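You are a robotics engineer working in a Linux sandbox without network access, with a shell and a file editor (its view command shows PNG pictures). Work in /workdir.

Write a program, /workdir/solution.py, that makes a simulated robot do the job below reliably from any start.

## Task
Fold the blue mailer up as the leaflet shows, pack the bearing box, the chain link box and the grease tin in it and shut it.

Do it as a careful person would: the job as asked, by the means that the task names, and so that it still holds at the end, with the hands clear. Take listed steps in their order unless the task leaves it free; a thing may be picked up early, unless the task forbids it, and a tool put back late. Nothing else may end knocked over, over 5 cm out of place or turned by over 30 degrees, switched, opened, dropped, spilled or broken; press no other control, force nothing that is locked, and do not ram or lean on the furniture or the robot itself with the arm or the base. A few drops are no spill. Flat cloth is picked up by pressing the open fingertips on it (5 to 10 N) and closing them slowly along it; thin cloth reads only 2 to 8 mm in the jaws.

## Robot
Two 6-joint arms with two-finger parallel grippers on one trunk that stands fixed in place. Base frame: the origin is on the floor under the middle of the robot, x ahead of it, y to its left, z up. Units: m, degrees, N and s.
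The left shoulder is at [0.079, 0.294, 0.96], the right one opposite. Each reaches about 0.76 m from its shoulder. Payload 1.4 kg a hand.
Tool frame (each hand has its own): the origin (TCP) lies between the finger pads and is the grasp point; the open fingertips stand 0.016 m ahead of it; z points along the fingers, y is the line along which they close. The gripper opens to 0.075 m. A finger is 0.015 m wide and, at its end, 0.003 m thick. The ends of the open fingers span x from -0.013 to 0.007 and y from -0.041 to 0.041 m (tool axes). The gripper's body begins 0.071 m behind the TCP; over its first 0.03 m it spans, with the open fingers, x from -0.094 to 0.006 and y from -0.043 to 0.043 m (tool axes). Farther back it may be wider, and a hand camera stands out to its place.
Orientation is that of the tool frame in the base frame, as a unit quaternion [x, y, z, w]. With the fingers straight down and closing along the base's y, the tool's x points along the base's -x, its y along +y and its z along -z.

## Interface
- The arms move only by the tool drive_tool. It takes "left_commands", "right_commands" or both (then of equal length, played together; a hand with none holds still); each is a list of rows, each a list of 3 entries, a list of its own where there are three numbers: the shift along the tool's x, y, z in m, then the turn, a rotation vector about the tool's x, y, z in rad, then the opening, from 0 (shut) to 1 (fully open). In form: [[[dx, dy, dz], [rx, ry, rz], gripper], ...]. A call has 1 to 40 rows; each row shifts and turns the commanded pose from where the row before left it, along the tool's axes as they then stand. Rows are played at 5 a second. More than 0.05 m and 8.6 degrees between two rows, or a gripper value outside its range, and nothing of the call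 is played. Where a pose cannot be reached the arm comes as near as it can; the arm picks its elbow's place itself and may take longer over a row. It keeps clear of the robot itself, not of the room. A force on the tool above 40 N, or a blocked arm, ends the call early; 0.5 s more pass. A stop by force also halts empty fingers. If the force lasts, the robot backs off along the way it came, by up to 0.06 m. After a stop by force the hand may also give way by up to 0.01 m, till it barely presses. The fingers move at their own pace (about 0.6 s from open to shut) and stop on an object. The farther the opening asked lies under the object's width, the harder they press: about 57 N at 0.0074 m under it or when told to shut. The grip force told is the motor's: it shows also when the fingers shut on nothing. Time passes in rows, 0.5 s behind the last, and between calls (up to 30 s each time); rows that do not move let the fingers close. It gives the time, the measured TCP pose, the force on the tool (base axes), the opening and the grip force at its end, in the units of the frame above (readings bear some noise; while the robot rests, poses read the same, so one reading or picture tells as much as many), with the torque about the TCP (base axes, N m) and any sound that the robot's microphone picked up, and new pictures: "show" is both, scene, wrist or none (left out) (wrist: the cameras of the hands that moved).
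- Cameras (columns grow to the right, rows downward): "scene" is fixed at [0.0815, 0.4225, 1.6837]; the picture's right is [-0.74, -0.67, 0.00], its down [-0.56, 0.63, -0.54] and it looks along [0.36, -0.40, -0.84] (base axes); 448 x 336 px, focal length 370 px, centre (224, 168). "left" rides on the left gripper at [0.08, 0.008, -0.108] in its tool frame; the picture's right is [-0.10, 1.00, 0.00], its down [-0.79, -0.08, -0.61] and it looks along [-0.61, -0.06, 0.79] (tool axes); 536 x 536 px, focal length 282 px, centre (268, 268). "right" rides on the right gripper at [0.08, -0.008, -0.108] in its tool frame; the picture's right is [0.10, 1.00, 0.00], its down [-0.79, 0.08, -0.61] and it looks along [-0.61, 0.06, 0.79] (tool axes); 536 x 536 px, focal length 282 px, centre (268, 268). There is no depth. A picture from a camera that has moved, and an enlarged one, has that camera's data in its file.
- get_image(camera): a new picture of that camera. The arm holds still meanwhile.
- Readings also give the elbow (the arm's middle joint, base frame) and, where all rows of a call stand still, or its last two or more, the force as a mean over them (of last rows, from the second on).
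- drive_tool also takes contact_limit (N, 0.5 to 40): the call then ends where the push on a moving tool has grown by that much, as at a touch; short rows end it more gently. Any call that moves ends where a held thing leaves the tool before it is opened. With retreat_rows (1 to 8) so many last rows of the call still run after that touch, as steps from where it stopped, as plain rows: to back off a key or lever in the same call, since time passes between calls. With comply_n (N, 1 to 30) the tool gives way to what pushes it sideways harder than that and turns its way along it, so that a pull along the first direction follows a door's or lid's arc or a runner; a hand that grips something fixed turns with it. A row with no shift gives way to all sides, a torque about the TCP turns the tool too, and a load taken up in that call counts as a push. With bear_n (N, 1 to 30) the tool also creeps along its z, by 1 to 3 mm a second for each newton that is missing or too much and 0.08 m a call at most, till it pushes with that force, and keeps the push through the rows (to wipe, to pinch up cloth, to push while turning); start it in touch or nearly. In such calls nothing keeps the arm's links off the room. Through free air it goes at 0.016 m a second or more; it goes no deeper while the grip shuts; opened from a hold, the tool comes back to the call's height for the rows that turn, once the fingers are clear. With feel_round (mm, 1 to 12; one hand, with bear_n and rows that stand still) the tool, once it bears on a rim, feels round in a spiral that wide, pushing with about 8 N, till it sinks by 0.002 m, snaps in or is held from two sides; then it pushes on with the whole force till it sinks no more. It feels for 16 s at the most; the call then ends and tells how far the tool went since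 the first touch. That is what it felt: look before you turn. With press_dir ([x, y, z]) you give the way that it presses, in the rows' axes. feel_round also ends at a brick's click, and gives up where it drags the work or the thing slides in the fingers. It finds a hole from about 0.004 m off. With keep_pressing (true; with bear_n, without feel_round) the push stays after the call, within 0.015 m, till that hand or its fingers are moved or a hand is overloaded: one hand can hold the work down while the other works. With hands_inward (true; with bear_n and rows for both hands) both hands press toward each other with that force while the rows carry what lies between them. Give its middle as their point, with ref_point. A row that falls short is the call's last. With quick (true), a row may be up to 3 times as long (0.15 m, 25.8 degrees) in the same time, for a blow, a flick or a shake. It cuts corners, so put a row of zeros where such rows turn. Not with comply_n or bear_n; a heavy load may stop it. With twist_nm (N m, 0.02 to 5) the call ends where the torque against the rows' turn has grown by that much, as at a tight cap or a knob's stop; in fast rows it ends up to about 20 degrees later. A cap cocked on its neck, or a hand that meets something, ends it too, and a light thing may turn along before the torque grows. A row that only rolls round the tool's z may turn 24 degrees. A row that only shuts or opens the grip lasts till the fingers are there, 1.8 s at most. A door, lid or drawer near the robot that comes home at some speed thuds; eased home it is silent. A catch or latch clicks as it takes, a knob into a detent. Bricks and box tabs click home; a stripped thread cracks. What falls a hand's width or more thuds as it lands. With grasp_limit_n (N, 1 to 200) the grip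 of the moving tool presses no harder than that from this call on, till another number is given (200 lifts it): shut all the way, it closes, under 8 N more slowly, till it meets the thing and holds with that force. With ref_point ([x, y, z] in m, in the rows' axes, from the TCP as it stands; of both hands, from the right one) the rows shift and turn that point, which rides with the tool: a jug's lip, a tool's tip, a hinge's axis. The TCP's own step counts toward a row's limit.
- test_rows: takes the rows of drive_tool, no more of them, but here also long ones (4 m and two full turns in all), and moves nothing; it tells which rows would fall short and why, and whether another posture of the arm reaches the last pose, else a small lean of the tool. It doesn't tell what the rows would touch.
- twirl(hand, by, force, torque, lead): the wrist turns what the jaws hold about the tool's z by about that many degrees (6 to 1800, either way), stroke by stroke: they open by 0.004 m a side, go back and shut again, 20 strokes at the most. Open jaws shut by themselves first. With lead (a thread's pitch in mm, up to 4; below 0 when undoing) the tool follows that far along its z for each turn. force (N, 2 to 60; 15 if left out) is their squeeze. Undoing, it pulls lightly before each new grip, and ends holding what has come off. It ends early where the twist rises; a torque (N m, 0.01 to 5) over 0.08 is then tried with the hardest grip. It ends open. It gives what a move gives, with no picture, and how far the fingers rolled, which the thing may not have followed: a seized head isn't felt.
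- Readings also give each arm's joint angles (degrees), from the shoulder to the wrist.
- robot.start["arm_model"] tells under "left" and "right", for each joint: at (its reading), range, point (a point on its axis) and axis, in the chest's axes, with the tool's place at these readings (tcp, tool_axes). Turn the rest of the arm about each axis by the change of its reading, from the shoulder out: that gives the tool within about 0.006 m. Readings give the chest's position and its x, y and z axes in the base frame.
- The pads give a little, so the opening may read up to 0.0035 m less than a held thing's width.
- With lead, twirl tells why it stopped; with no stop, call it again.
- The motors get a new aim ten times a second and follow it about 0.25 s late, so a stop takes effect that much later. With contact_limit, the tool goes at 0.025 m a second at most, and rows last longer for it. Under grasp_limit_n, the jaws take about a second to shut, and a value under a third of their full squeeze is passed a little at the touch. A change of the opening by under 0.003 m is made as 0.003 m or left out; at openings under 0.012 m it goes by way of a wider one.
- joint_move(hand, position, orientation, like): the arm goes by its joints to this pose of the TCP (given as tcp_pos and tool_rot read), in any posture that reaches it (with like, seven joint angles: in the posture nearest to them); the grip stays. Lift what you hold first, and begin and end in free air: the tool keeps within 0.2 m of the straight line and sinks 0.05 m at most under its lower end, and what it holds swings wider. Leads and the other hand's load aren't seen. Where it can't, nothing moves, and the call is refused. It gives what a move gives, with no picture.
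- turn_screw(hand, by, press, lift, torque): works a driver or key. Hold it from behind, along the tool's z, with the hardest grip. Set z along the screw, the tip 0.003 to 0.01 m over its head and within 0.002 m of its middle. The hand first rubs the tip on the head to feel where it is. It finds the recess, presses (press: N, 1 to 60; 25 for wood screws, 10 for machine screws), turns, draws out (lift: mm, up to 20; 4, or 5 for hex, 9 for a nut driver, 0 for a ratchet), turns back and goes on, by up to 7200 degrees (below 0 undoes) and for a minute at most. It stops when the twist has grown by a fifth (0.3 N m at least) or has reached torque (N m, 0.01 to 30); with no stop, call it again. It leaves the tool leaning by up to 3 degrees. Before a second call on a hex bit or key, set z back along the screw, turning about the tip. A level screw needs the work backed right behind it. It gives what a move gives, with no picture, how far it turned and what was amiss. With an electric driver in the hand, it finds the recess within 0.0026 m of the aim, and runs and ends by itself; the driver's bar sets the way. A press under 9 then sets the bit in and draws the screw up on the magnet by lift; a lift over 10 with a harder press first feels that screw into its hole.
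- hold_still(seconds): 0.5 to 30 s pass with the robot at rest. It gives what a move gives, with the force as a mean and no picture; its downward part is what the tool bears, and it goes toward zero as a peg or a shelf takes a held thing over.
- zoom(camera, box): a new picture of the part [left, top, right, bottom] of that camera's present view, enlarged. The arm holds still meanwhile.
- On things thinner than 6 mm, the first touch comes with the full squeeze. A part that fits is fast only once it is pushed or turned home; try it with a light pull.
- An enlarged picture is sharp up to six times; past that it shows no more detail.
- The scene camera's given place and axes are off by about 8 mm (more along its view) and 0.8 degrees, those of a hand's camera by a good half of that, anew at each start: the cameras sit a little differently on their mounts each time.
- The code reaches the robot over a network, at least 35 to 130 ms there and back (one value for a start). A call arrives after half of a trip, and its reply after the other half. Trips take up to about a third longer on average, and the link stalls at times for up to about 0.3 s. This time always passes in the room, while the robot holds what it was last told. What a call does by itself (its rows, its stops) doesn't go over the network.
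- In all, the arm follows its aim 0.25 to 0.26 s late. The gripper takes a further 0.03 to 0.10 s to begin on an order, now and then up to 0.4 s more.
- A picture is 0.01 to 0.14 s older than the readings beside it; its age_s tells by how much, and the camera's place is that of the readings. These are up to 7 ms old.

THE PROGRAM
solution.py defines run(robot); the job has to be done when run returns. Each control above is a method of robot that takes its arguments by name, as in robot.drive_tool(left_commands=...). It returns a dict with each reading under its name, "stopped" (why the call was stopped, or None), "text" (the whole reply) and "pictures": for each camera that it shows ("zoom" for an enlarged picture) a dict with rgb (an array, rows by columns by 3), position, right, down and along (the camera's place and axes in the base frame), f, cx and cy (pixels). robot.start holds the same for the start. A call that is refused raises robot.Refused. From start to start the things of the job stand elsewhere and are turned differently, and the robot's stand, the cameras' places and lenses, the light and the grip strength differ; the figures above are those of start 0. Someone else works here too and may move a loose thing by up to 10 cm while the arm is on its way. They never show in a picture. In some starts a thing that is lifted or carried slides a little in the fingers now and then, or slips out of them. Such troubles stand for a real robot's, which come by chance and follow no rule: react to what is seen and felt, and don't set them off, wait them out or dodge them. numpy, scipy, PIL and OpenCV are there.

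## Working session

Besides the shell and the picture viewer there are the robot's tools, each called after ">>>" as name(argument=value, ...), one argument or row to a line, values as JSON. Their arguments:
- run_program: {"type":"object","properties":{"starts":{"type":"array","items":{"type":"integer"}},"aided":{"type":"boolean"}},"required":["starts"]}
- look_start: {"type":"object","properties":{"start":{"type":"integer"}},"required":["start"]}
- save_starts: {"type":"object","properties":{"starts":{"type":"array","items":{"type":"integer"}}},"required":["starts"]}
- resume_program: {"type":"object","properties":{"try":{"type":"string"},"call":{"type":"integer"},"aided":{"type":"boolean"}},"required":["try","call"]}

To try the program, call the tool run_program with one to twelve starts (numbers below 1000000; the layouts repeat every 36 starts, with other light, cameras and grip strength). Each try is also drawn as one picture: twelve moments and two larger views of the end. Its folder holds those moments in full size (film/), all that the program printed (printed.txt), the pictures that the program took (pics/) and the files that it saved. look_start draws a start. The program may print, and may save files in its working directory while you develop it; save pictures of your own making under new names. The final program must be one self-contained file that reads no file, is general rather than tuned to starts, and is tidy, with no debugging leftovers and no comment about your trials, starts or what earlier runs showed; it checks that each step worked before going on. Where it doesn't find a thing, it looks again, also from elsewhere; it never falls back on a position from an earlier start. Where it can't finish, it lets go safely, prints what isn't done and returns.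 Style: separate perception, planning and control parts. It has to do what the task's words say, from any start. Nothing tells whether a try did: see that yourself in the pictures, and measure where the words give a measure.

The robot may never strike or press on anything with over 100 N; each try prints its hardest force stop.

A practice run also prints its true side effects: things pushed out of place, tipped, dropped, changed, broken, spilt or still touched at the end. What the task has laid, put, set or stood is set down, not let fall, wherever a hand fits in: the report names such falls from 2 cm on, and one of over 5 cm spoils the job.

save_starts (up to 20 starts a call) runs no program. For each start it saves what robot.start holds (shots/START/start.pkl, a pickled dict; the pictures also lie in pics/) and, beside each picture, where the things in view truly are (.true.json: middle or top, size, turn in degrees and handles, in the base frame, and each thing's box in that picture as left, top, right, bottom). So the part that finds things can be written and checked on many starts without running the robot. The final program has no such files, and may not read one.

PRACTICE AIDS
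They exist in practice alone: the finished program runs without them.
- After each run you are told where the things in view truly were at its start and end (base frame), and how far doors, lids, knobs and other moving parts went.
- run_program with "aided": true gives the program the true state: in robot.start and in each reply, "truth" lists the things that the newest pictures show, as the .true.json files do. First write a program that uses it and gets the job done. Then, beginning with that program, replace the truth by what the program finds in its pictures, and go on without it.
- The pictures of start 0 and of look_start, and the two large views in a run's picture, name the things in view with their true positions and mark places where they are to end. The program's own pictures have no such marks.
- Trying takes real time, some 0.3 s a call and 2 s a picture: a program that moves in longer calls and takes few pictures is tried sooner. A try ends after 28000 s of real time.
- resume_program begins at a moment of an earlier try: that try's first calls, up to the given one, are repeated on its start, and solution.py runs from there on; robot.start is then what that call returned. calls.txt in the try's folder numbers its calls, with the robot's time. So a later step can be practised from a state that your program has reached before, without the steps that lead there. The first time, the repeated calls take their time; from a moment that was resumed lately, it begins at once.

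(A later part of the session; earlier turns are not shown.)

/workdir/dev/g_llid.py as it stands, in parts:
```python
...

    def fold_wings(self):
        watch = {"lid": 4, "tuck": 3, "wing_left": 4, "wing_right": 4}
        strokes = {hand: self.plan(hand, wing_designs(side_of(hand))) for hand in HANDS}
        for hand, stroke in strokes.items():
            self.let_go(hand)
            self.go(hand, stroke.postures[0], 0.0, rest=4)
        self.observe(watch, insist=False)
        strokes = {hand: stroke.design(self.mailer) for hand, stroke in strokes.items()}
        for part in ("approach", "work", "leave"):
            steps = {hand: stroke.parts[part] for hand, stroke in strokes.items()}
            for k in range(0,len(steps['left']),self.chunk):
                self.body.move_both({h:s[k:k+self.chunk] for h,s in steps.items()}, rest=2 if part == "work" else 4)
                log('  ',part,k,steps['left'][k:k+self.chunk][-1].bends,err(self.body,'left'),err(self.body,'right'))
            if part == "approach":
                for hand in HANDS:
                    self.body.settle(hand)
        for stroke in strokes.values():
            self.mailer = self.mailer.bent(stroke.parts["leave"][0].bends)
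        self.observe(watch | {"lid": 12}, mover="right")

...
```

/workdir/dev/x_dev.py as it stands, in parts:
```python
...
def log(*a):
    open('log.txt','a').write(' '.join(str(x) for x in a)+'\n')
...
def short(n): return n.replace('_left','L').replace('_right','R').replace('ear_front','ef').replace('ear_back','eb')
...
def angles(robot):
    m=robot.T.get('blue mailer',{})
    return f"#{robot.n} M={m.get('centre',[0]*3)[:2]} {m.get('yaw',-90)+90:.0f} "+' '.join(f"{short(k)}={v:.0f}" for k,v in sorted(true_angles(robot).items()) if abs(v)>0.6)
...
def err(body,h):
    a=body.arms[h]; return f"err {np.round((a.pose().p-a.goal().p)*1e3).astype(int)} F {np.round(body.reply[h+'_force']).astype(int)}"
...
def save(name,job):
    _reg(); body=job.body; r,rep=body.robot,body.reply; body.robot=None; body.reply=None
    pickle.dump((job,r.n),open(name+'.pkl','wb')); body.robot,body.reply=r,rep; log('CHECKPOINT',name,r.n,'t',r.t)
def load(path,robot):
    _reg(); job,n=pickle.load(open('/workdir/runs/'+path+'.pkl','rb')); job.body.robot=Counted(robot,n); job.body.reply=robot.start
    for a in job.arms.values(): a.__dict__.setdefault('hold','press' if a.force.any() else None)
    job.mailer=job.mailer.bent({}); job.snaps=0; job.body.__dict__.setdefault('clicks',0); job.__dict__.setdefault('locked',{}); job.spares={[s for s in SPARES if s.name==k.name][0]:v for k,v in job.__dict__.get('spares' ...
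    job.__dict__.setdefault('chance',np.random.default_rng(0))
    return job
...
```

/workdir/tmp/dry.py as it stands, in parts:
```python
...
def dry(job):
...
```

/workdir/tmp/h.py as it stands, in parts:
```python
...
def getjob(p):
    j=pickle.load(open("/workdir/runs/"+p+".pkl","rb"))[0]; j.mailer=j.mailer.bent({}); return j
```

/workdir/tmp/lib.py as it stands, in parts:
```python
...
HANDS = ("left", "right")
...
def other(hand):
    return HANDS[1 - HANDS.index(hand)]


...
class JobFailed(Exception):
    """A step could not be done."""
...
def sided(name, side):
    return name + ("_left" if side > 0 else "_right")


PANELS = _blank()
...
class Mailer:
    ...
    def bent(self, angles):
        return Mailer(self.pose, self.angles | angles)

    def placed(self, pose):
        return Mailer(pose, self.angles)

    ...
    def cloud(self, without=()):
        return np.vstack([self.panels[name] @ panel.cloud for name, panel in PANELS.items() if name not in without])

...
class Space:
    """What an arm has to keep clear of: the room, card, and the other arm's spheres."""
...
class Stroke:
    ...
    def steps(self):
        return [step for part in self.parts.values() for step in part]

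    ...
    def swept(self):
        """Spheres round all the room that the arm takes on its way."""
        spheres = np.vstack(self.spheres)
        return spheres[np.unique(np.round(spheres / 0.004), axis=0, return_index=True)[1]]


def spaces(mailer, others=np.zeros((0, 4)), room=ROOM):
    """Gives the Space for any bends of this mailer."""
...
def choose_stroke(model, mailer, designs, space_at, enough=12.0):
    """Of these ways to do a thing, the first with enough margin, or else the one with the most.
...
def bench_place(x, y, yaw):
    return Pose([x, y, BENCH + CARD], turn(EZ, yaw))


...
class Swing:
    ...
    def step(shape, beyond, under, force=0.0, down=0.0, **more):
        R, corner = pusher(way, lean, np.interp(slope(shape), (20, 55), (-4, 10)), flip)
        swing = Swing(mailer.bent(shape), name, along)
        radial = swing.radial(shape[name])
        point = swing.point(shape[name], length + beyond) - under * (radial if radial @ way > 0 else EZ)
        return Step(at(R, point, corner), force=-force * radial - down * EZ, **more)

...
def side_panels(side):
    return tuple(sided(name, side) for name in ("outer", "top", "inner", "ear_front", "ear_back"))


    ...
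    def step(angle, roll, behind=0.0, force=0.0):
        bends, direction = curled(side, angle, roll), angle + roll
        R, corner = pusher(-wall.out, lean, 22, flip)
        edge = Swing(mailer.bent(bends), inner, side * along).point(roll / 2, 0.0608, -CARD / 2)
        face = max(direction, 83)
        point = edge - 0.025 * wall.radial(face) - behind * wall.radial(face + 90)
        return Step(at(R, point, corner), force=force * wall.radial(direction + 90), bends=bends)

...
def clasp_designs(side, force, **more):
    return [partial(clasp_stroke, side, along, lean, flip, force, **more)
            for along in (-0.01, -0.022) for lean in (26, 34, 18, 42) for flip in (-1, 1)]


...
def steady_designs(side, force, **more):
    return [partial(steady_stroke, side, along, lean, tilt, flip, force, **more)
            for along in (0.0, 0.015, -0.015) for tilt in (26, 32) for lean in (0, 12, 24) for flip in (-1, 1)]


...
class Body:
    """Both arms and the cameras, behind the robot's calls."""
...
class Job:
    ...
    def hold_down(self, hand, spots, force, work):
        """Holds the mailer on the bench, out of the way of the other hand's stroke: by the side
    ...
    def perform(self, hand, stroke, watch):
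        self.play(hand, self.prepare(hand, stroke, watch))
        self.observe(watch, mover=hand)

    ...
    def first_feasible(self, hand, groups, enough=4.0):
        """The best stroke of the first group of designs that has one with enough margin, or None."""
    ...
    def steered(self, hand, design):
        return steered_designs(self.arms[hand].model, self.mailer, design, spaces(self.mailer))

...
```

```bash
cd /workdir; cat dev/f_ctl.py; ls runs/070*; ls runs/070_start0/film; cat runs/070_start0/log.txt | head -40
```

```text
# =============================================================================
# Control
# =============================================================================

ROW_TIME = 0.2


class Arm:
    """One arm's state, and the rows that make its soft joints follow a path."""

    def __init__(self, start, hand):
        self.hand, self.model = hand, ArmModel(start, hand)
        self.chain = self.model.chain
        self.q = joint_reading(start, hand)
        self.aim, self.command = self.q.copy(), self.q.copy()
        self.way, self.force = np.zeros(6), np.zeros(3)
        self.gap = min(FULL_GAP, start[hand + "_finger_gap"])
        self.trim = np.zeros((2, 6))
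        self.hold = None

    def pose(self):
        return self.model.tool(self.q, self.way)

    def goal(self):
        return self.model.tool(self.aim, self.way)

    def camera(self):
        return self.model.camera(self.q + self.model.give(self.q, self.force), self.way)

    def spheres(self):
        """The room that the arm takes, both where it is and where it is told to be."""
        return np.vstack([arm_spheres(self.model, q, self.gap) for q in (self.aim, self.command)])

    def lag(self):
        """How far each joint trails its command, for the way it last went."""
        load = np.abs(self.chain.weight_torque(self.aim))
        friction = np.radians([0.33, 0.4, 0.7, 0.5, 0.6, 0.6] + load * [0, 0.09, 0.02, 0.7, 0.7, 0])
        forward = (1 + self.way) / 2
        return self.way * friction + forward * self.trim[1] + (1 - forward) * self.trim[0]

    def learn_lag(self):
        """Takes most of what the resting arm is short of its aim into the lag."""
        self.trim += (0.5 + 0.25 * np.array([-self.way, self.way])) * np.clip(self.aim - self.q, -0.012, 0.012)

    def row_counts(self, steps, speed):
        counts, pose = [], self.goal()
        for step in steps:
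            distance, angle = pose.gap(step.pose)
            pace, pose = (step.speed or speed) * ROW_TIME, step.pose
            counts.append(int(max(1, np.ceil(max(distance / pace, angle / min(7.0, pace * 400)) - 0.02))))
        return counts

    def track(self, steps, speed, counts=None):
        """Joint aims, gaps and forces, one for each row, along straight lines through the steps."""
        out, q, pose, gap, force = [], self.aim, self.goal(), self.gap, self.force
        for step, count in zip(steps, self.row_counts(steps, speed) if counts is None else counts):
            new_gap = gap if step.gap is None else step.gap
            for k in np.arange(1, count + 1) / count:
                q, miss = self.model.solve(pose.toward(step.pose, k), q, self.way, margin=np.radians(1.5))
                if miss > 0.002:
                    raise JobFailed(f"the {self.hand} arm cannot reach {np.round(step.pose.p, 3)}")
                out.append((q, gap + k * (new_gap - gap), force + k * (step.force - force)))
            pose, gap, force = step.pose, new_gap, step.force
        return out

    def joint_track(self, postures, gap=None):
        out, q = [], self.aim
        for posture in postures:
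            travel = self.chain.forward(q)[0].gap(self.chain.forward(posture)[0])[0]
            count = int(max(1, np.ceil(max(np.degrees(np.abs(posture - q)).max() / 7, travel / 0.035))))
            out += [(q + (posture - q) * k / count, self.gap if gap is None else gap, np.zeros(3))
                    for k in range(1, count + 1)]
            q = posture
        return out

    def advance(self, aim, gap, force):
        """The command that brings the joints to this aim against their friction."""
        change = aim - self.aim
        self.way = np.where(np.abs(change) > np.radians(0.04), np.sign(change),
                            np.clip(self.way + change / np.radians(0.04), -1, 1))
        self.aim, self.gap, self.force = aim, gap, force
        self.trim *= np.exp(-np.abs(change).max())
        return self.clamp(aim + self.lag() + self.chain.lead(aim, force))

    def clamp(self, q):
        return np.clip(q, self.chain.limits[:, 0] + 0.004, self.chain.limits[:, 1] - 0.004)

    def rows_needed(self, start, command):
        distance, angle = self.chain.forward(start)[0].gap(self.chain.forward(command)[0])
        return int(max(1, np.ceil(max(distance / 0.046, angle / 8.2))))

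    def rows(self, start, command, gap, count):
        first, last = self.chain.forward(start)[0], self.chain.forward(command)[0]
        poses = [first.toward(last, k / count) for k in range(count + 1)]
        changes = [before.inverse() @ pose for before, pose in zip(poses, poses[1:])]
        return [[change.p.tolist(), log_rot(change.R).tolist(), float(np.clip(gap / FULL_GAP, 0, 1))]
                for change in changes]

    def start_afresh(self):
        self.aim, self.command = self.q.copy(), self.q.copy()
        self.way, self.force = np.zeros(6), np.zeros(3)


class Body:
    """Both arms and the cameras, behind the robot's calls."""

    def __init__(self, robot):
        self.robot, self.reply = robot, robot.start
        self.arms = {hand: Arm(robot.start, hand) for hand in HANDS}
        self.clicks = 0

    def _read(self, reply):
        self.reply = reply
        self.clicks += str(reply.get("heard")).count("click")
        for hand, arm in self.arms.items():
            if hand + "_joint angles" in reply:
                arm.q = joint_reading(reply, hand)
        return reply

    def _play(self, frames, **options):
        """Plays frames, each a joint command and a gap for every moving hand, in as few calls as may be."""
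        while frames:
            rows, ends = {hand: [] for hand in frames[0]}, []
            for frame in frames:
                count = max(self.arms[hand].rows_needed(self.arms[hand].command, frame[hand][0]) for hand in frame)
                if ends and ends[-1] + count > 40:
                    break
                for hand, (command, gap) in frame.items():
                    rows[hand] += self.arms[hand].rows(self.arms[hand].command, command, gap, count)
                    self.arms[hand].command = command
                ends.append(len(rows[hand]))
            before=self.reply
            reply = self._read(self.robot.drive_tool(**{hand + "_commands": r for hand, r in rows.items()}, **options))
            if reply["stopped"]: log('STOP',reply['stopped'][:70],list(rows),*[(h,before[h+'_force'],reply[h+'_force']) for h in HANDS])
            if "left the tool" in (reply["stopped"] or ""):
                for hand in rows:
                    self.arms[hand].command = self.arms[hand].q.copy()
                frames = frames[min(len(frames) - 1, np.searchsorted(ends, int(re.search(r"row (\d+)", reply["stopped"])[1]))):]
            elif reply["stopped"] or "out of reach" in reply["text"]:
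                for hand in rows:
                    self.arms[hand].start_afresh()
                raise JobFailed(reply["stopped"] or [l for l in reply["text"].split("\n") if "out of reach" in l][0])
            else:
                frames = frames[len(ends):]

    def follow(self, tracks, rest=1, **options):
        """Plays the arms' tracks together; the shorter one holds still at its end."""
        count = max(len(track) for track in tracks.values()) + rest
        commands = {hand: [(self.arms[hand].advance(*point), point[1]) for point in track] for hand, track in tracks.items()}
        self._play([{hand: c[min(k, len(c) - 1)] for hand, c in commands.items()} for k in range(count)], **options)

    def move(self, hand, steps, speed=0.04, **options):
        """One hand goes through its steps; if the other holds the work down, it leans against the push."""
        tracks, holder = {hand: self.arms[hand].track(steps, speed)}, self.arms[other(hand)]
        if holder.hold and (any(force[:2].any() for _, _, force in tracks[hand]) or holder.force[:2].any()):
            tracks[holder.hand] = [(holder.aim, holder.gap, bracing(force, holder.force[2]))
                                   for _, _, force in tracks[hand]]
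        self.follow(tracks, **options)

    def move_both(self, steps, speed=0.04, **options):
        """Both hands go through their steps, keeping pace with each other."""
        counts = np.max([self.arms[hand].row_counts(steps[hand], speed) for hand in HANDS], 0)
        self.follow({hand: self.arms[hand].track(steps[hand], speed, counts) for hand in HANDS}, **options)

    def settle(self, hand, within=0.003):
        """Nudges the joints that have stuck well short of their aim or slid past it."""
        arm = self.arms[hand]
        for _ in range(2):
            arm.learn_lag()
            if arm.pose().gap(arm.goal())[0] < within:
                break
            error = arm.aim - arm.q
            log('      settle',np.round(np.degrees(error),2),'%.1f'%(arm.pose().gap(arm.goal())[0]*1e3))
            arm.way = np.where(error * arm.way > 0, np.sign(error), 0.6 * np.sign(error) * (np.abs(error) > 0.003))
            self.follow({hand: [(arm.aim, arm.gap, arm.force)]}, rest=2)

    def gap(self, hand):
        return self.reply[hand + "_finger_gap"]

    def look(self, hand):
        picture = self.robot.get_image(camera=hand)["pictures"][hand]
        blockers = [arm_spheres(arm.model, arm.q, arm.gap) for arm in self.arms.values()]
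        return View(picture, self.arms[hand].camera(), np.vstack(blockers), 8 if self.arms[hand].force.any() else 1)


calls.txt
film
film.png
l1.pkl
l2.pkl
l3.pkl
l4.pkl
log.txt
pics
printed.txt
see435.pkl
see447.pkl
see449.pkl
see451.pkl
see453.pkl
see458.pkl
see465.pkl
see467.pkl
see469.pkl
see471.pkl
see477.pkl
see479.pkl
see481.pkl
see483.pkl
see488.pkl
see490.pkl
see492.pkl
solution.py
00_994s.png
01_994s.png
02_1047s.png
03_1047s.png
04_1103s.png
05_1103s.png
06_1163s.png
07_1163s.png
08_1227s.png
09_1227s.png
10_1290s.png
11_1290s.png
plan left wing_stroke 1 30 8 15 m18
plan right wing_stroke -1 30 0 15 m16
      #432 M=[0.379, 0.131, 0.741] 0.0 t0
  see#435 [0.371 0.129] -0.3 s0.97/252 lid=1 wingL=1 wingR=0 
   approach 0 {'lid': np.float64(0.5041631114020078), 'wing_left': np.float64(0.8585663806492663)} err [4 3 2] F [0 0 1] err [ 0  1 -3] F [ 0 -1  1]
      settle [ 0.3  -0.51  1.3  -0.6  -0.04 -0.11] 4.9
      settle [ 0.1  -0.41  0.    0.6   0.06 -0.01] 3.4
      settle [-0.25 -0.57  0.26  0.08 -0.02  0.08] 3.9
      #440 lid=4 wingL=4 M=[0.355, 0.129, 0.742] 0.0 t0
   work 0 {'lid': np.float64(16.090856248840055), 'wing_left': np.float64(22.0)} err [2 1 0] F [3 0 0] err [ 1  0 -3] F [4 1 0]
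      #441 M=[0.349, 0.128, 0.744] 0.0 t7
   work 4 {'lid': np.float64(16.090856248840055), 'wing_left': np.float64(50.0)} err [-1  0 -2] F [3 2 0] err [ 0 -1 -2] F [3 2 0]
   work 8 {'lid': np.float64(8.090856248840055), 'wing_left': np.float64(83.33333333333333)} err [ 1 -3  0] F [4 1 0] err [0 4 3] F [-4 -2  0]
      #443 M=[0.341, 0.128, 0.744] -1.0 t12
   work 12 {'lid': np.float64(24.090856248840055), 'wing_left': np.float64(100.0)} err [ 4 -2  2] F [2 0 0] err [4 5 2] F [4 1 0]
      #444 M=[0.107, 0.19, 0.141] 143.0 t92
   work 16 {'lid': np.float64(54.090856248840055), 'wing_left': np.float64(97.0)} err [ 2 -5  2] F [ 0 -1  1] err [3 5 4] F [-1  0  1]
   leave 0 None err [ 3 -2 -1] F [ 0 -1 -2] err [ 0  2 -1] F [-1  1 -2]
  see#447 [0.371 0.129] -0.3 s0.00/367 lid=82 wingL=88 wingR=88 ['lid', 'wing_left', 'wing_right', 'floor']
  see#449 [0.371 0.129] -0.3 s0.00/492 lid=82 wingL=88 wingR=88 ['lid', 'wing_left', 'wing_right', 'floor']
  see#451 [0.371 0.129] -0.3 s0.00/657 lid=86 wingL=88 wingR=88 ['lid', 'wing_left', 'wing_right', 'floor']
CHECKPOINT l1 451 t 1138.0
plan right tuck_stroke 0.047 0.015 20 -1 m32
plan left steady_stroke 1 0.0 0 26 -1 16 m19
  see#453 [0.371 0.129] -0.3 s0.00/149 ['floor']
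      settle [ 0.06 -0.15  0.72 -0.07  0.19 -0.11] 4.3
    press err [-10  15 -31] F [1 0 2] gap 0.0
  see#458 [0.371 0.129] -0.3 s0.00/111 ['floor']
    work err [ 8 -3 -3] F [-2 -3  0] gap 0.9
    on err [-2 -1 -7] F [-1 -4 -1] gap 0.9
  see#465 [0.371 0.129] -0.3 s0.00/255 lid=52 tuck=58 ['lid', 'tuck', 'floor']
  see#467 [0.371 0.129] -0.3 s0.00/391 lid=85 tuck=24 ['lid', 'tuck', 'floor']
  see#469 [0.371 0.129] -0.3 s0.00/562 lid=85 tuck=24 ['lid', 'tuck', 'floor']
CHECKPOINT l2 469 t 1201.3
plan right tuck_stroke 0.032 0.015 20 -1 m16
  see#471 [0.371 0.129] -0.3 s0.00/100 ['floor']
    work err [13 -4  0] F [-2 -5  0] gap 0.9
    on err [12 -6  0] F [ 1  4 -1] gap 0.9
  see#477 [0.371 0.129] -0.3 s0.00/276 lid=96 tuck=103 ['lid', 'tuck', 'floor']
  see#479 [0.371 0.129] -0.3 s0.00/389 lid=96 tuck=103 ['lid', 'tuck', 'floor']
```

View /workdir/runs/070_start0/film.png

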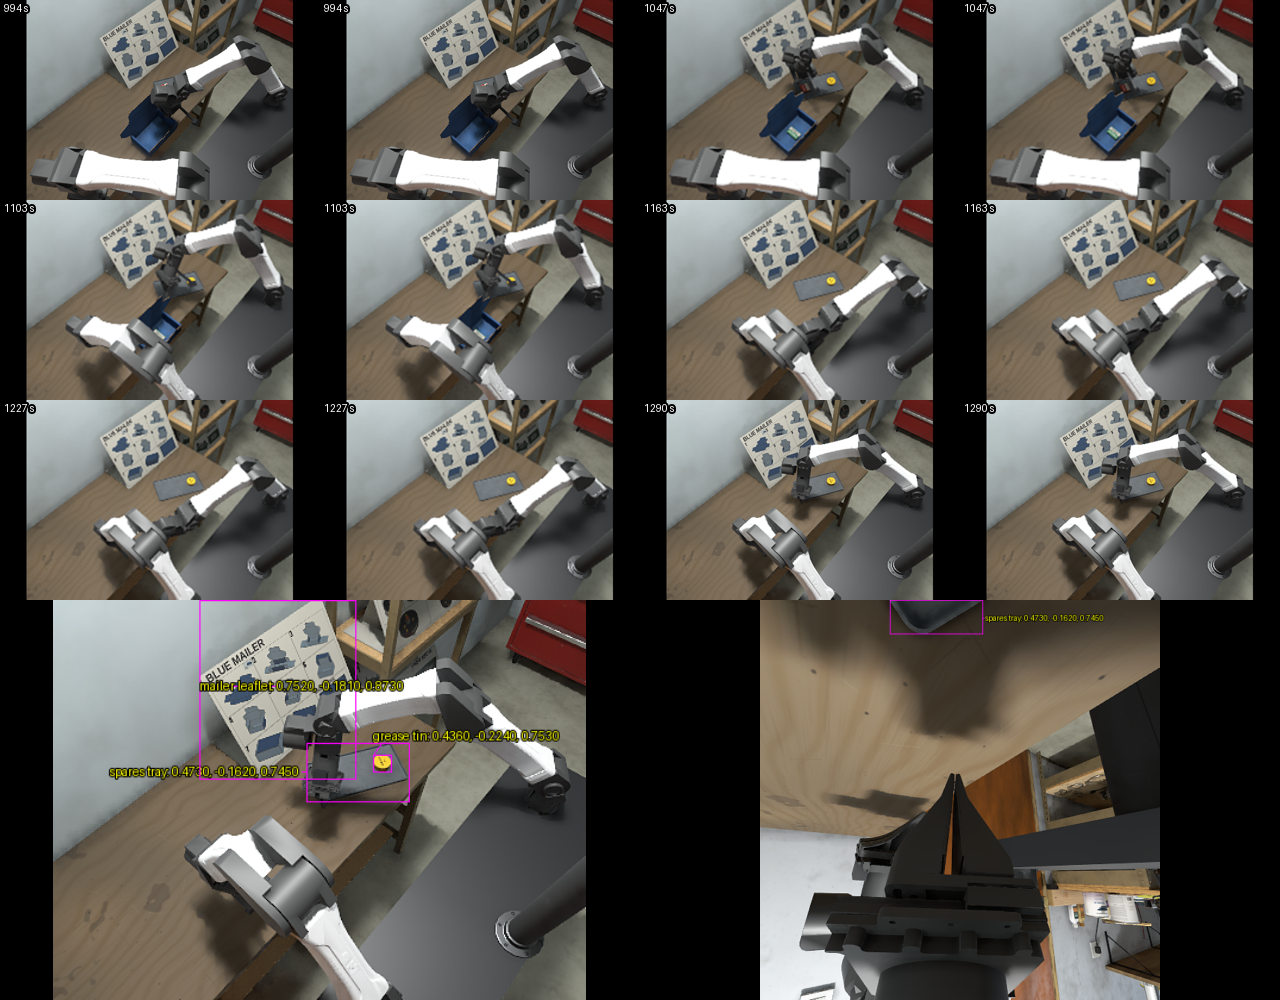

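```bash
cd /workdir; ls start0/pics; ls runs/070_start0/pics | head -20; cat dev/c_arm.py
```

```text
000_left.json
000_left.png
000_right.json
000_right.png
000_scene.json
000_scene.png
494_left.json
494_left.png
495_right.json
495_right.png
507_left.json
507_left.png
508_right.json
508_right.png
510_right.json
510_right.png
512_right.json
512_right.png
514_left.json
514_left.png
519_right.json
519_right.png
526_left.json
526_left.png
527_right.json
527_right.png
# =============================================================================
# Arm model: nominal kinematics, and the errors that are measured anew each time
# =============================================================================

MOVING_JOINTS = [0, 1, 3, 4, 5, 6]


def joint_reading(reply, hand):
    return np.radians(np.array(reply[hand + "_joint angles"])[MOVING_JOINTS])


def pose_reading(reply, hand):
    return Pose(reply[hand + "_tcp_pos"], Rotation.from_quat(reply[hand + "_tool_rot"]).as_matrix())


def picture_pose(picture):
    axes = np.column_stack([picture["right"], picture["down"], picture["along"]])
    return Pose(picture["position"], Rotation.from_matrix(axes).as_matrix())


class Chain:
    """The arm as its motors see it."""

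    LINK_MASS = np.array([1.2, 1.0, 0.45, 0.4, 0.6])
    STIFFNESS = np.array([80.0, 80.0, 80.0, 10.0, 10.0, 10.0])

    def __init__(self, start, hand):
        model, chest = start["arm_model"][hand], np.array(start["chest position"])
        self.home = np.radians(np.array(model["at"])[MOVING_JOINTS])
        self.limits = np.radians(np.array(model["range"])[MOVING_JOINTS])
        self.limits[2, 0] = np.radians(20)
        self.points = np.array(model["point"])[MOVING_JOINTS] + chest
        self.axes = np.array([unit(a) for a in np.array(model["axis"])[MOVING_JOINTS]])
        self.tool = Pose(np.array(model["tcp"]) + chest,
                         Rotation.from_matrix(np.array(model["tool_axes"]).T).as_matrix())
        self._k = np.array([skew(a) for a in self.axes])
        self._kk = self._k @ self._k

    def forward(self, q):
        """The tool's pose, and each joint's point and axis."""
        d = (q - self.home)[:, None, None]
        turns = np.eye(3) + np.sin(d) * self._k + (1 - np.cos(d)) * self._kk
        R, t = np.eye(3), np.zeros(3)
        points, axes = np.empty((6, 3)), np.empty((6, 3))
        for i in range(6):
            points[i], axes[i] = R @ self.points[i] + t, R @ self.axes[i]
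            R = R @ turns[i]
            t = points[i] - R @ self.points[i]
        return Pose(R @ self.tool.p + t, R @ self.tool.R), points, axes

    def jacobian(self, q, at=None):
        pose, points, axes = self.forward(q)
        return pose, np.vstack([np.cross(axes, (pose.p if at is None else at) - points).T, axes.T])

    def weight_torque(self, q):
        """Roughly what the arm's own weight puts on each joint, in N m."""
        pose, points, axes = self.forward(q)
        centres = np.vstack([(points[1:4] + points[2:5]) / 2, points[5], pose @ [-0.04, 0, -0.1]])
        mass = np.cumsum(self.LINK_MASS[::-1])[::-1]
        moment = np.cumsum((centres * self.LINK_MASS[:, None])[::-1], 0)[::-1]
        arm = moment - mass[:, None] * points[1:]
        return np.r_[0, 9.81 * (arm[:, 0] * axes[1:, 1] - arm[:, 1] * axes[1:, 0])]

    def lead(self, q, force):
        """How far the command must lie beyond q for the tool to exert this force, as far as is safe."""
        if not force.any():
            return np.zeros(6)
        lead = self.jacobian(q)[1][:3].T @ force / self.STIFFNESS
        return lead / max(1.0, np.abs(lead).max() / np.radians(9))

    def inverse(self, goal, seed, margin=0.0, steps=40):
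        """Joint angles for a pose, and what is left of the error in m."""
        low, high = self.limits[:, 0] + margin, self.limits[:, 1] - margin
        q = np.clip(seed, low, high)
        for _ in range(steps):
            pose, jac = self.jacobian(q)
            error = np.r_[goal.p - pose.p, 0.2 * log_rot(goal.R @ pose.R.T)]
            if error @ error < 1e-10:
                break
            jac[3:] *= 0.2
            step = jac.T @ np.linalg.solve(jac @ jac.T + 5e-5 * np.eye(6), error)
            before, q = q, np.clip(q + step * min(1.0, 0.5 / np.abs(step).max()), low, high)
            if np.abs(q - before).max() < 2e-5:
                break
        return q, np.linalg.norm(error)


class ArmModel:
    """Where the tool and its camera truly are, given the motors' readings.

    The errors are, six numbers each: joint offsets, the arm's footing, the camera's
    mount, the joints' sag under weight, and their play."""

    PRIOR = np.r_[np.zeros(18), np.radians([0, 0.04, 0.1, 1.0, 1.5, 1.3]),
                  np.radians([0.17, 0.1, 0.07, 0.13, 0.17, 0.3])]
    SPREAD = np.r_[np.radians([0.5, 0.6, 0.7, 2.5, 2.0, 1.5]),
                   np.radians([0.4, 0.8, 0.4]), [0.012, 0.012, 0.008],
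                   np.radians([0.45, 0.45, 0.45]), [0.005, 0.005, 0.005],
                   np.radians([1e-3, 0.04, 0.08, 0.3, 0.5, 0.6]),
                   np.radians([0.04, 0.04, 0.04, 0.05, 0.06, 0.08])]

    def __init__(self, start, hand):
        self.chain = Chain(start, hand)
        self.mount = pose_reading(start, hand).inverse() @ picture_pose(start["pictures"][hand])
        self.errors = self.PRIOR.copy()

    def _footing(self):
        R, base = exp_rot(self.errors[6:9]), self.chain.points[0]
        return Pose(base - R @ base + self.errors[9:12], R)

    def _bend(self, q, way):
        return self.errors[:6] + self.errors[18:24] * self.chain.weight_torque(q) - self.errors[24:] * way

    def give(self, q, force):
        """How far the joints give, unseen by the motors, when the tool exerts this force."""
        return -self.errors[18:24] * (self.chain.jacobian(q)[1][:3].T @ force)

    def true_mount(self):
        return Pose(self.mount.p + self.errors[15:18], exp_rot(self.errors[12:15]) @ self.mount.R)

    def tool(self, q, way=0.0):
        """way: for each joint, the sign of its last motion."""
        return self._footing() @ self.chain.forward(q + self._bend(q, way))[0]

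    def camera(self, q, way=0.0):
        return self.tool(q, way) @ self.true_mount()

    def camera_jacobian(self, q, way):
        """The camera's shift and turn in the base frame for a change of each error."""
        tool, camera = self.tool(q, way), self.camera(q, way)
        joints = self.chain.jacobian(q + self._bend(q, way), at=self._footing().inverse() @ camera.p)[1]
        zero, eye = np.zeros((3, 3)), np.eye(3)
        footing = np.block([[-skew(camera.p - self.chain.points[0]), eye], [eye, zero]])
        mount = np.block([[zero, tool.R], [tool.R, zero]])
        return np.hstack([joints, footing, mount, joints * self.chain.weight_torque(q), -joints * way])

    def solve(self, goal, seed, way=0.0, margin=np.radians(3)):
        """The readings at which the tool truly has this pose, and the miss in m."""
        goal = self._footing().inverse() @ goal
        bent, miss = self.chain.inverse(goal, seed + self._bend(seed, way), steps=30, margin=-0.1)
        q = bent - self._bend(bent - self.errors[:6], way)
        over = np.maximum(self.chain.limits[:, 0] + margin - q, q - self.chain.limits[:, 1] + margin)
        return q, miss + 0.2 * max(0.0, over.max())
```

```bash
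cd /workdir; cat tmp/h.py tmp/dry.py tmp/d.sh dev/mk.sh dev/show.sh dev/lib.sh; cat dev/e_tpack.py dev/g_kpack.py
```

```text
import sys,pickle,types
sys.path.insert(0,'/workdir/tmp')
import lib
from lib import *
np.set_printoptions(precision=4, suppress=True, linewidth=200)
sys.modules['<run_path>']=lib
lib.log=print
def getjob(p):
    j=pickle.load(open("/workdir/runs/"+p+".pkl","rb"))[0]; j.mailer=j.mailer.bent({}); return j
from h import *
import lib
def dry(job):
    for a in job.arms.values(): a.__dict__.setdefault('hold','press' if a.force.any() else None); job.body.clicks=0; job.__dict__.setdefault('locked',{}); job.snaps=0; job.spares={}
    job.__dict__.setdefault('chance',np.random.default_rng(0))
    class R:
        n=0; T={}; t=0
        def drive_tool(s,**k): s.n+=1; s.t+=.2*len(k.get('left_commands') or k['right_commands'])+.6; return dict(stopped=None,text='')
    job.body.robot=R(); job.body.reply={'left_force':0,'right_force':0}
    lib.Job.observe=lambda *a,**k:None; lib.Body.settle=lambda *a,**k:None; lib.Arm.learn_lag=lambda *a:None; lib.Body.gap=lambda s,h:.009; lib.Arm.pose=lib.Arm.goal
    lib.save=lambda *a:None; lib.err=lambda *a:''; lib.angles=lambda *a:''; lib.guarded=lambda f:f
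    lib.log=lambda *a: None if str(a[0]).startswith('  ') else print(*a)
    return job
lib.guarded=lambda f:f
exec('def logplan'+open('/workdir/dev/x_dev.py').read().split('def logplan')[1].split('def err')[0],lib.__dict__)
def use(f): exec(open('/workdir/dev/'+f).read(),lib.__dict__)
def why(job,hand,design,others=np.zeros((0,4)),thr=14,room=ROOM):
    model=job.arms[hand].model; s=design(job.mailer); q=None; gap=0; bends={}; out=[]
    for part,steps in s.parts.items():
      for k,st in enumerate(steps):
        q2=find_posture(model,st.pose,q)
        if q2 is None:
            qq,miss=model.solve(st.pose,q if q is not None else np.r_[0,.6,1.5,1,1.5,0]); out.append(f'{part}{k}:IK{np.degrees(qq).round().astype(int).tolist()}'); q=qq; continue
        q=q2; gap=gap if st.gap is None else st.gap; bends=st.bends or bends
        S=arm_spheres(model,q,gap); B=job.mailer.bent(bends); n=len(HAND_SPHERES)
        best=min(((cKDTree(B.panels[nm]@p.cloud).query(S[FINGER_END:,:3])[0]-.0015-S[FINGER_END:,3]).min(),nm,int((cKDTree(B.panels[nm]@p.cloud).query(S[FINGER_END:,:3])[0]-S[FINGER_END:,3]).argmin())+FINGER_END) for nm,p in PANELS.items() if nm not in s.handled)
        nm=lambda i:str((HAND_SPHERES[i,:3]*1e3).round().astype(int).tolist()).replace(' ','') if i<n else f'link{i-n}'
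        rc=room.clearance(S); rc[:FINGER_END]=3*rc[:FINGER_END]+.012
        lim=np.degrees(np.minimum(q-model.chain.limits[:,0],model.chain.limits[:,1]-q)); lim[2]=(np.degrees(q[2])-22)/1.5
        oc=sphere_distances(S,others)-Space.ARM_MARGIN
        c=[(best[0]*1e3+6,best[1]+nm(best[2])),(rc.min()*1e3+6,'room'+nm(rc.argmin())),(lim.min(),f'j{lim.argmin()}'),(oc.min()*1e3+6,'arm'+nm(oc.argmin()))]
        out+=[f'{part}{k}:{w}={v:.0f}' for v,w in c if v<thr]
    seen=set(); out=[o for o in out if not (o.split(':')[1] in seen or seen.add(o.split(':')[1]))]
    print(design.args,' '.join(out))
lib.snap=lambda *a:None; lib.state=lambda *a:None
# dry-run then build
cd /workdir; sh dev/lib.sh; cat > tmp/t2.py <<EOF
from dry import *
use('$1'); lib.load=lambda p,r:dry(getjob(p)); lib.run(None)
EOF
cd tmp; python3 t2.py 2>&1 | tail -${2:-6} | cut -c1-220; cd ..; sh dev/mk.sh dev/$1
cd /workdir; cat dev/[a-w]_*.py dev/x_dev.py "$@" > solution.py; python3 -m py_compile solution.py
cd /workdir; n=${3:-$(ls runs | tail -1 | cut -c1-3)}; for d in runs/${n}_*; do echo "== $d"; sed 's/np.float64//g; s/\(\.[0-9]\)[0-9]\{6,\}/\1/g' $d/log.txt | cut -c1-${1:-260} | grep -v "${2:-^@@@}"; grep -v '^$' $d/printed.txt | tail -3; done
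cd /workdir; cat dev/[a-w]_*.py > tmp/lib.py


PACK_PLACES = [bench_place(*place) for place in ((0.37, 0.12, 0), (0.37, 0.15, 0), (0.345, 0.15, 0), (0.39, 0.13, 15),
                                                 (0.33, 0.17, -10), (0.35, 0.17, 20), (0.35, 0.185, 0))]
LOOKOUTS = [(0.41, -0.22), (0.36, -0.1), (0.4, -0.34), (0.5, -0.2), (0.3, -0.25), (0.3, 0.05)]


def overhead_posture(model, hand, target, space):
    """A posture from which the hand's camera looks steeply down at the target, or None."""
    for slant, lean, swing, height in product((20, 30), (0, 15), (0, -30, 30, -60, 60), (0.29, 0.25)):
        R = leaning(hand, target, lean, swing)
        sight = turn(EZ, heading(target - SHOULDERS[hand]) + swing) @ turn(EY, -slant) @ -EZ
        q = find_posture(model, at(R, target - height * sight, model.mount.p))
        if q is not None and joint_margin(model, q) > 5:
            if space.clearance(arm_spheres(model, q, FULL_GAP)) > 0.025:
                return q
    return None


def pack_stroke(spare, pose, quarter, lean, cant, yaw, mailer):
    """Takes a spare by two of its sides, and sets it down in its slot in the mailer.

    quarter: how the hand is turned on the spare; yaw: how it is turned in the mailer."""
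    grip = at(turn(EZ, quarter) @ turn(EX, -cant) @ turn(EY, -lean) @ DOWN, [0, 0, 0.0135], np.array([-0.002, 0, 0.008]))
    width = spare.width(quarter)
    taken, laid = pose @ grip, mailer.pose @ Pose(spare.slot, turn(EZ, yaw - quarter)) @ grip
    wide, loose = min(width + 0.022, FULL_GAP), width + 0.007
    stroke = Stroke(
        approach=[Step(taken.shifted(0.07 * EZ), gap=wide), Step(taken.shifted(0.028 * EZ))],
        grasp=[Step(taken, speed=0.025)] + [Step(taken, gap=width - 0.01)] * 14,
        lift=[Step(taken.shifted(0.01 * EZ), speed=0.02), Step(taken.shifted(0.1 * EZ))],
        carry=[Step(laid.shifted(0.1 * EZ))],
        lower=[Step(laid.shifted(0.07 * EZ)), Step(laid.shifted(0.035 * EZ)), Step(laid.shifted(0.01 * EZ))],
        lay=[Step(laid, speed=0.012), Step(laid, force=-1.5 * EZ)],
        leave=[Step(laid, gap=loose)] * 6 + [Step(laid.shifted(0.03 * EZ)), Step(laid.shifted(0.09 * EZ))])
    stroke.grips, stroke.width, stroke.load = dict.fromkeys(stroke.parts, 10), width, grip.inverse() @ spare.cloud[::5]
    return stroke


def pack_designs(spare, pose):
    """The middle spare is set down first, so only there have the fingers room on both its sides."""
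    quarters = (0, 180, 90, 270) if spare.faces else range(0, 360, 30)
    ways = [(quarter, 4, 83) for quarter in quarters] if spare.slot[1] else [(0, 0, 0), (180, 0, 0)]
    leans = {-1: (17, 22, 12), 0: (31, 27, 23), 1: (24, 20, 28)}[np.sign(spare.slot[1])]
    return [partial(pack_stroke, spare, pose, quarter, lean, cant, yaw) for lean in leans for quarter, cant, yaw in ways]

    # ---- packing ----

    def look_down(self, hand, x, y):
        """Looks at a place on the bench from above, and notes the spares that show."""
        arm = self.arms[hand]
        posture = overhead_posture(arm.model, hand, np.array([x, y, SPARE_LEVEL]), self.space(hand))
        if posture is None:
            return {}
        self.go(hand, posture, FULL_GAP, rest=4)
        view = self.body.look(hand)
        fits = {spare: find_spare(view, spare) for spare in SPARES}
        logspares(self, view, fits)
        seen = {spare: fit[0] for spare, fit in fits.items() if fit}
        self.spares |= seen
        return seen

    def search(self, spare):
        last = [self.spares[spare].p[:2]] if spare in self.spares else []
        for place in last + LOOKOUTS + [self.mailer.pose.p[:2]]:
            if spare in self.look_down("right", *place):
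                return
        raise JobFailed(f"the {spare.name} is nowhere to be seen")

    def is_packed(self, spare):
        corners = self.mailer.pose.inverse() @ self.spares[spare] @ spare.corners
        return bool(np.all(np.abs(corners[:, :2]) < [0.046, 0.077]))

    def holds(self, stroke):
        return abs(self.body.gap("right") - stroke.width + 0.001) < 0.005

    def plan_packing(self, spare):
        """A stroke that packs the spare; if the mailer must stand elsewhere for it, that is done instead."""
        room = Room(self.spares, spare)
        for place, brushing in product([self.mailer.pose, *PACK_PLACES], ((), ("tuck",))):
            mailer = self.mailer.placed(place)
            space = Space(mailer.cloud(brushing), self.arms["left"].spheres(), room)
            stroke = choose_stroke(self.arms["right"].model, mailer, pack_designs(spare, self.spares[spare]), lambda *_: space, 7)
            if stroke is not None and stroke.merit > 2.5:
                log('plan', spare.name, stroke.design.args[2:], 'm%.0f' % stroke.merit, brushing, place.p)
                if place is self.mailer.pose:
                    return stroke
                self.place(place)
                self.let_go("right")
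                return None
        raise JobFailed(f"there is no room to take the {spare.name}")

    def pick(self, spare, stroke):
        """Takes the spare up and returns the stroke as it was done; None if the spare has moved."""
        self.go("right", stroke.postures[0], stroke.steps()[0].gap, rest=3)
        self.body.move("right", stroke.parts["approach"], rest=4)
        self.arms["right"].learn_lag()
        view = self.body.look("right")
        fit = find_spare(view, spare)
        logspares(self, view, {spare: fit})
        shift = fit and np.linalg.norm(fit[0].p - self.spares[spare].p)
        if fit is None or shift > 0.012:
            self.body.move("right", stroke.parts["lift"][1:])
            return None
        self.spares[spare] = Pose(fit[0].p, self.spares[spare].R)
        design = partial(pack_stroke, spare, self.spares[spare], *stroke.design.args[2:])
        stroke = design(self.mailer)
        stroke.design = design
        self.play("right", stroke, "grasp", "lift")
        return stroke

    def pack(self, spare):
        arm = self.arms["right"]
        for _ in range(6):
            self.search(spare)
            if self.is_packed(spare):
                return
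            stroke = self.plan_packing(spare)
            stroke = stroke and self.pick(spare, stroke)
            if stroke is None or not self.holds(stroke):
                continue
            self.go("right", find_posture(arm.model, stroke.parts["carry"][0].pose), rest=4, load=stroke.load)
            self.observe({"lid": 3, "tuck": 3}, insist=False)
            if not self.holds(stroke):
                continue
            stroke = stroke.design(self.mailer)
            self.play("right", stroke, "lower")
            arm.learn_lag()
            self.play("right", stroke, "lay", "leave")
            self.spares[spare] = self.mailer.pose @ Pose(spare.slot)
            return
        raise JobFailed(f"the {spare.name} could not be packed")
```

```bash
cd /workdir; python3 - <<'EOF'
p='dev/g_llid.py'; s=open(p).read()
s=s.replace('''    def fold_wings(self):
''','''    def bend_wing(self, side):
        wing, hand = sided("wing", side), HANDS[side < 0]
        for _ in range(3):
            stroke = self.first_feasible(hand, (
                self.steered(hand, partial(push_stroke, wing, along, 0.04, 128, 0.028)) for along in (0.0, -0.01, -0.02)))
            self.hold_down(other(hand), [], 14, stroke)
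            self.perform(hand, stroke, {"lid": 6, wing: 15})
            if self.mailer.angles[wing] > 50:
                return
        raise JobFailed(f"the {wing} would not bend")

    def fold_wings(self):
''')
open(p,'w').write(s)
EOF
cat > dev/e36.py <<'EOF'
@guarded
def run(robot):
    job=load('067_start0/p1',robot); job.spares={}; job.chunk=4
    job.bend_wing(1)
    save('w1',job)
    job.bend_wing(-1)
    save('w2',job)
EOF
cat > tmp/t3.py <<'EOF'
from dry import *
import time
job=dry(getjob('067_start0/p1'))
print(PANELS['wing_left'].axis,PANELS['wing_right'].axis)
for pl in [(.37,.13,0),(.385,.18,0),(.385,.23,0),(.385,.08,0)]:
  for side in (1,-1):
    job.mailer=job.mailer.placed(bench_place(*pl)); hand=HANDS[side<0]
    for al in (0,.012,.022):
        t=time.time()
        ds=job.steered(hand,partial(push_stroke,sided('wing',side),al*side,.04,128,.028))
        s=choose_stroke(job.arms[hand].model,job.mailer,ds,spaces(job.mailer))
        print(pl,side,al,len(ds),s and '%.0f'%s.merit,end=' ')
        if s:
            states = {tuple(step.bends.items()) for step in s.steps() if step.bends}
            card = np.vstack([job.mailer.bent(dict(b)).cloud(side_panels(-side)) for b in states | {()}])
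            sp=Space(card,s.swept()); push=max((st.force for st in s.steps()),key=lambda f:np.linalg.norm(f[:2]))
            c=choose_stroke(job.arms[other(hand)].model,job.mailer,clasp_designs(-side,14,push=push),lambda *_:sp)
            d=choose_stroke(job.arms[other(hand)].model,job.mailer,steady_designs(-side,14,push=push),lambda *_:sp)
            print([ (np.round(a[:,2],1),np.round(a[:,0],1)) for a in s.design.args[-2:]],'clasp',c and (c.design.args[1:4],round(c.merit)),'steady',d and (d.design.args[1:5],round(d.merit)),end='')
        print(' %.0fs'%(time.time()-t))
EOF
sh dev/lib.sh; cd tmp; python3 t3.py 2>&1 | sed 's/array//g; s/  */ /g'
```

```text
[1. 0. 0.] [-1. 0. 0.]
(0.37, 0.13, 0) 1 0 80 13 [(([-0. , -0.7, -0.7]), ([ 0.5, -0.6, 0.6])), (([-0.1, -0.8, -0.6]), ([ 0.4, -0.6, 0.7]))] clasp ((-0.01, 26, -1), 26) steady ((-0.015, 24, 26, -1), 23) 3s
(0.37, 0.13, 0) 1 0.012 80 19 [(([ 0.1, -0.8, -0.6]), ([-0.4, -0.6, 0.7])), (([-0. , -0.7, -0.7]), ([-0.5, -0.6, 0.6]))] clasp ((-0.01, 26, -1), 26) steady ((-0.015, 24, 26, -1), 23) 3s
(0.37, 0.13, 0) 1 0.022 80 17 [(([ 0.1, -0.8, -0.6]), ([-0.4, -0.6, 0.7])), (([-0. , -0.7, -0.7]), ([-0.5, -0.6, 0.6]))] clasp ((-0.01, 26, -1), 26) steady ((-0.015, 24, 26, -1), 23) 3s
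(0.37, 0.13, 0) -1 0 80 19 [(([ 0. , 0.5, -0.9]), ([-0.5, 0.8, 0.4])), (([ 0. , 0.5, -0.9]), ([-0.5, 0.8, 0.4]))] clasp ((-0.01, 26, -1), 24) steady ((-0.015, 24, 26, -1), 23) 3s
(0.37, 0.13, 0) -1 0.012 80 20 [(([ 0. , 0.5, -0.9]), ([-0.5, 0.8, 0.4])), (([ 0. , 0.5, -0.9]), ([-0.5, 0.8, 0.4]))] clasp ((-0.01, 26, -1), 24) steady ((-0.015, 24, 26, -1), 23) 3s
(0.37, 0.13, 0) -1 0.022 80 20 [(([ 0. , 0.5, -0.9]), ([-0.5, 0.8, 0.4])), (([ 0. , 0.5, -0.9]), ([-0.5, 0.8, 0.4]))] clasp ((-0.01, 26, -1), 24) steady ((-0.015, 24, 26, -1), 23) 3s
(0.385, 0.18, 0) 1 0 80 11 [(([-0. , -0.5, -0.9]), ([-0. , -0.9, 0.5])), (([-0. , -0.7, -0.7]), ([-0. , -0.7, 0.7]))] clasp ((-0.01, 26, -1), 26) steady ((-0.015, 24, 26, -1), 23) 3s
(0.385, 0.18, 0) 1 0.012 80 8 [(([ 0., 0., -1.]), ([-0.9, -0.5, 0. ])), (([-0. , -0.5, -0.9]), ([-0.9, -0.4, 0.2]))] clasp ((-0.01, 26, -1), 26) steady ((-0.015, 24, 26, -1), 23) 3s
(0.385, 0.18, 0) 1 0.022 80 13 [(([ 0.1, -0.2, -1. ]), ([-1. , -0. , -0.1])), (([-0. , -0.5, -0.9]), ([-0.5, -0.8, 0.4]))] clasp ((-0.01, 26, -1), 26) steady ((-0.015, 24, 26, -1), 23) 3s
(0.385, 0.18, 0) -1 0 80 16 [(([ 0. , 0.5, -0.9]), ([-0.5, 0.8, 0.4])), (([ 0. , 0.5, -0.9]), ([-0.5, 0.8, 0.4]))] clasp ((-0.01, 26, -1), 24) steady ((-0.015, 24, 26, -1), 23) 3s
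(0.385, 0.18, 0) -1 0.012 80 16 [(([ 0. , 0.5, -0.9]), ([-0.5, 0.8, 0.4])), (([ 0. , 0.5, -0.9]), ([-0.5, 0.8, 0.4]))] clasp ((-0.01, 26, -1), 24) steady ((-0.015, 24, 26, -1), 23) 3s
(0.385, 0.18, 0) -1 0.022 80 16 [(([ 0. , 0.5, -0.9]), ([-0.5, 0.8, 0.4])), (([ 0. , 0.5, -0.9]), ([-0.5, 0.8, 0.4]))] clasp ((-0.01, 26, -1), 24) steady ((-0.015, 24, 26, -1), 23) 3s
(0.385, 0.23, 0) 1 0 80 10 [(([ 0., 0., -1.]), ([-1., 0., 0.])), (([ 0.1, -0.8, -0.6]), ([-1. , -0.2, -0. ]))] clasp ((-0.01, 26, -1), 13) steady ((-0.015, 24, 26, -1), 23) 3s
(0.385, 0.23, 0) 1 0.012 80 8 [(([ 0., 0., -1.]), ([-0.9, 0.5, 0. ])), (([ 0.1, -0.8, -0.6]), ([-0.9, 0.1, -0.4]))] clasp ((-0.01, 26, -1), 13) steady ((-0.015, 24, 26, -1), 23) 3s
(0.385, 0.23, 0) 1 0.022 80 14 [(([ 0.1, -0.2, -1. ]), ([-1. , -0. , -0.1])), (([ 0.3, -0.6, -0.7]), ([-0.9, -0.4, -0. ]))] clasp ((-0.01, 26, -1), 13) steady ((-0.015, 24, 26, -1), 23) 3s
(0.385, 0.23, 0) -1 0 80 21 [(([ 0.1, 0.8, -0.6]), ([-0.8, 0.4, 0.4])), (([ 0.1, 0.8, -0.6]), ([-0.8, 0.4, 0.4]))] clasp ((-0.01, 26, -1), 26) steady ((-0.015, 24, 26, -1), 23) 3s
(0.385, 0.23, 0) -1 0.012 80 16 [(([-0.1, 0.8, -0.6]), ([ 0.1, -0.6, -0.8])), (([-0.1, 0.8, -0.6]), ([ 0.1, -0.6, -0.8]))] clasp ((-0.01, 26, -1), 26) steady ((-0.015, 24, 26, -1), 23) 3s
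(0.385, 0.23, 0) -1 0.022 80 17 [(([-0.1, 0.8, -0.6]), ([ 0.1, -0.6, -0.8])), (([-0.1, 0.8, -0.6]), ([ 0.1, -0.6, -0.8]))] clasp ((-0.01, 26, -1), 26) steady ((-0.015, 24, 26, -1), 23) 3s
(0.385, 0.08, 0) 1 0 80 16 [(([-0. , -0.7, -0.7]), ([-0.5, -0.6, 0.6])), (([-0.1, -0.8, -0.6]), ([-0.6, -0.4, 0.7]))] clasp ((-0.01, 26, -1), 26) steady ((-0.015, 24, 26, -1), 23) 3s
(0.385, 0.08, 0) 1 0.012 80 14 [(([-0. , -0.7, -0.7]), ([-0.5, -0.6, 0.6])), (([-0.1, -0.8, -0.6]), ([-0.6, -0.4, 0.7]))] clasp ((-0.01, 26, -1), 26) steady ((-0.015, 24, 26, -1), 23) 3s
(0.385, 0.08, 0) 1 0.022 80 14 [(([-0. , -0.7, -0.7]), ([-0. , -0.7, 0.7])), (([-0.1, -0.8, -0.6]), ([-0.1, -0.6, 0.8]))] clasp ((-0.01, 26, -1), 26) steady ((-0.015, 24, 26, -1), 23) 3s
(0.385, 0.08, 0) -1 0 80 17 [(([ 0. , 0.7, -0.7]), ([-0.5, 0.6, 0.6])), (([-0.1, 0.8, -0.6]), ([-0.6, 0.4, 0.7]))] clasp ((-0.01, 26, -1), 25) steady ((-0.015, 24, 26, -1), 23) 3s
(0.385, 0.08, 0) -1 0.012 80 17 [(([ 0. , 0.7, -0.7]), ([-0.5, 0.6, 0.6])), (([-0.1, 0.8, -0.6]), ([-0.6, 0.4, 0.7]))] clasp ((-0.01, 26, -1), 25) steady ((-0.015, 24, 26, -1), 23) 3s
(0.385, 0.08, 0) -1 0.022 80 17 [(([ 0. , 0.7, -0.7]), ([-0.5, 0.6, 0.6])), (([-0.1, 0.8, -0.6]), ([-0.6, 0.4, 0.7]))] clasp ((-0.01, 26, -1), 25) steady ((-0.015, 24, 26, -1), 23) 3s
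```

```bash
cd /workdir; cat >> dev/x_dev.py <<'EOF'
def chunked(n):
    plain=Body.move
    def move(self,hand,steps,**k):
        if not any(s.bends and s.force.any() for s in steps): return plain(self,hand,steps,**k)
        for i in range(0,len(steps),n):
            plain(self,hand,steps[i:i+n],**k); b=steps[i:i+n][-1].bends or {}
            log('     >',*[f"{short(a)}={v:.0f}" for a,v in b.items()],err(self,hand),'|',err(self,other(hand)))
    Body.move=move
EOF
sed -i 's/job.chunk=4/job.chunk=4; chunked(3)/' dev/e36.py; echo "lib.chunked=lambda n:None" >> tmp/dry.py; sh tmp/d.sh e36.py 8
```

```text
plan left push_stroke wing_left 0.0 0.04 128 0.028 z[-0 -0.7 -0.7] x[ 0.5 -0.6 0.6] z[-0.1 -0.8 -0.6] x[ 0.4 -0.6 0.7] m12
hold right (-0.01, 26) 26.0
plan right push_stroke wing_right 0.0 0.04 128 0.028 z[ 0  0.5 -0.9] x[-0.5 0.8 0.4] z[ 0  0.5 -0.9] x[-0.5 0.8 0.4] m19
hold left (-0.022, 42) 12.6
```

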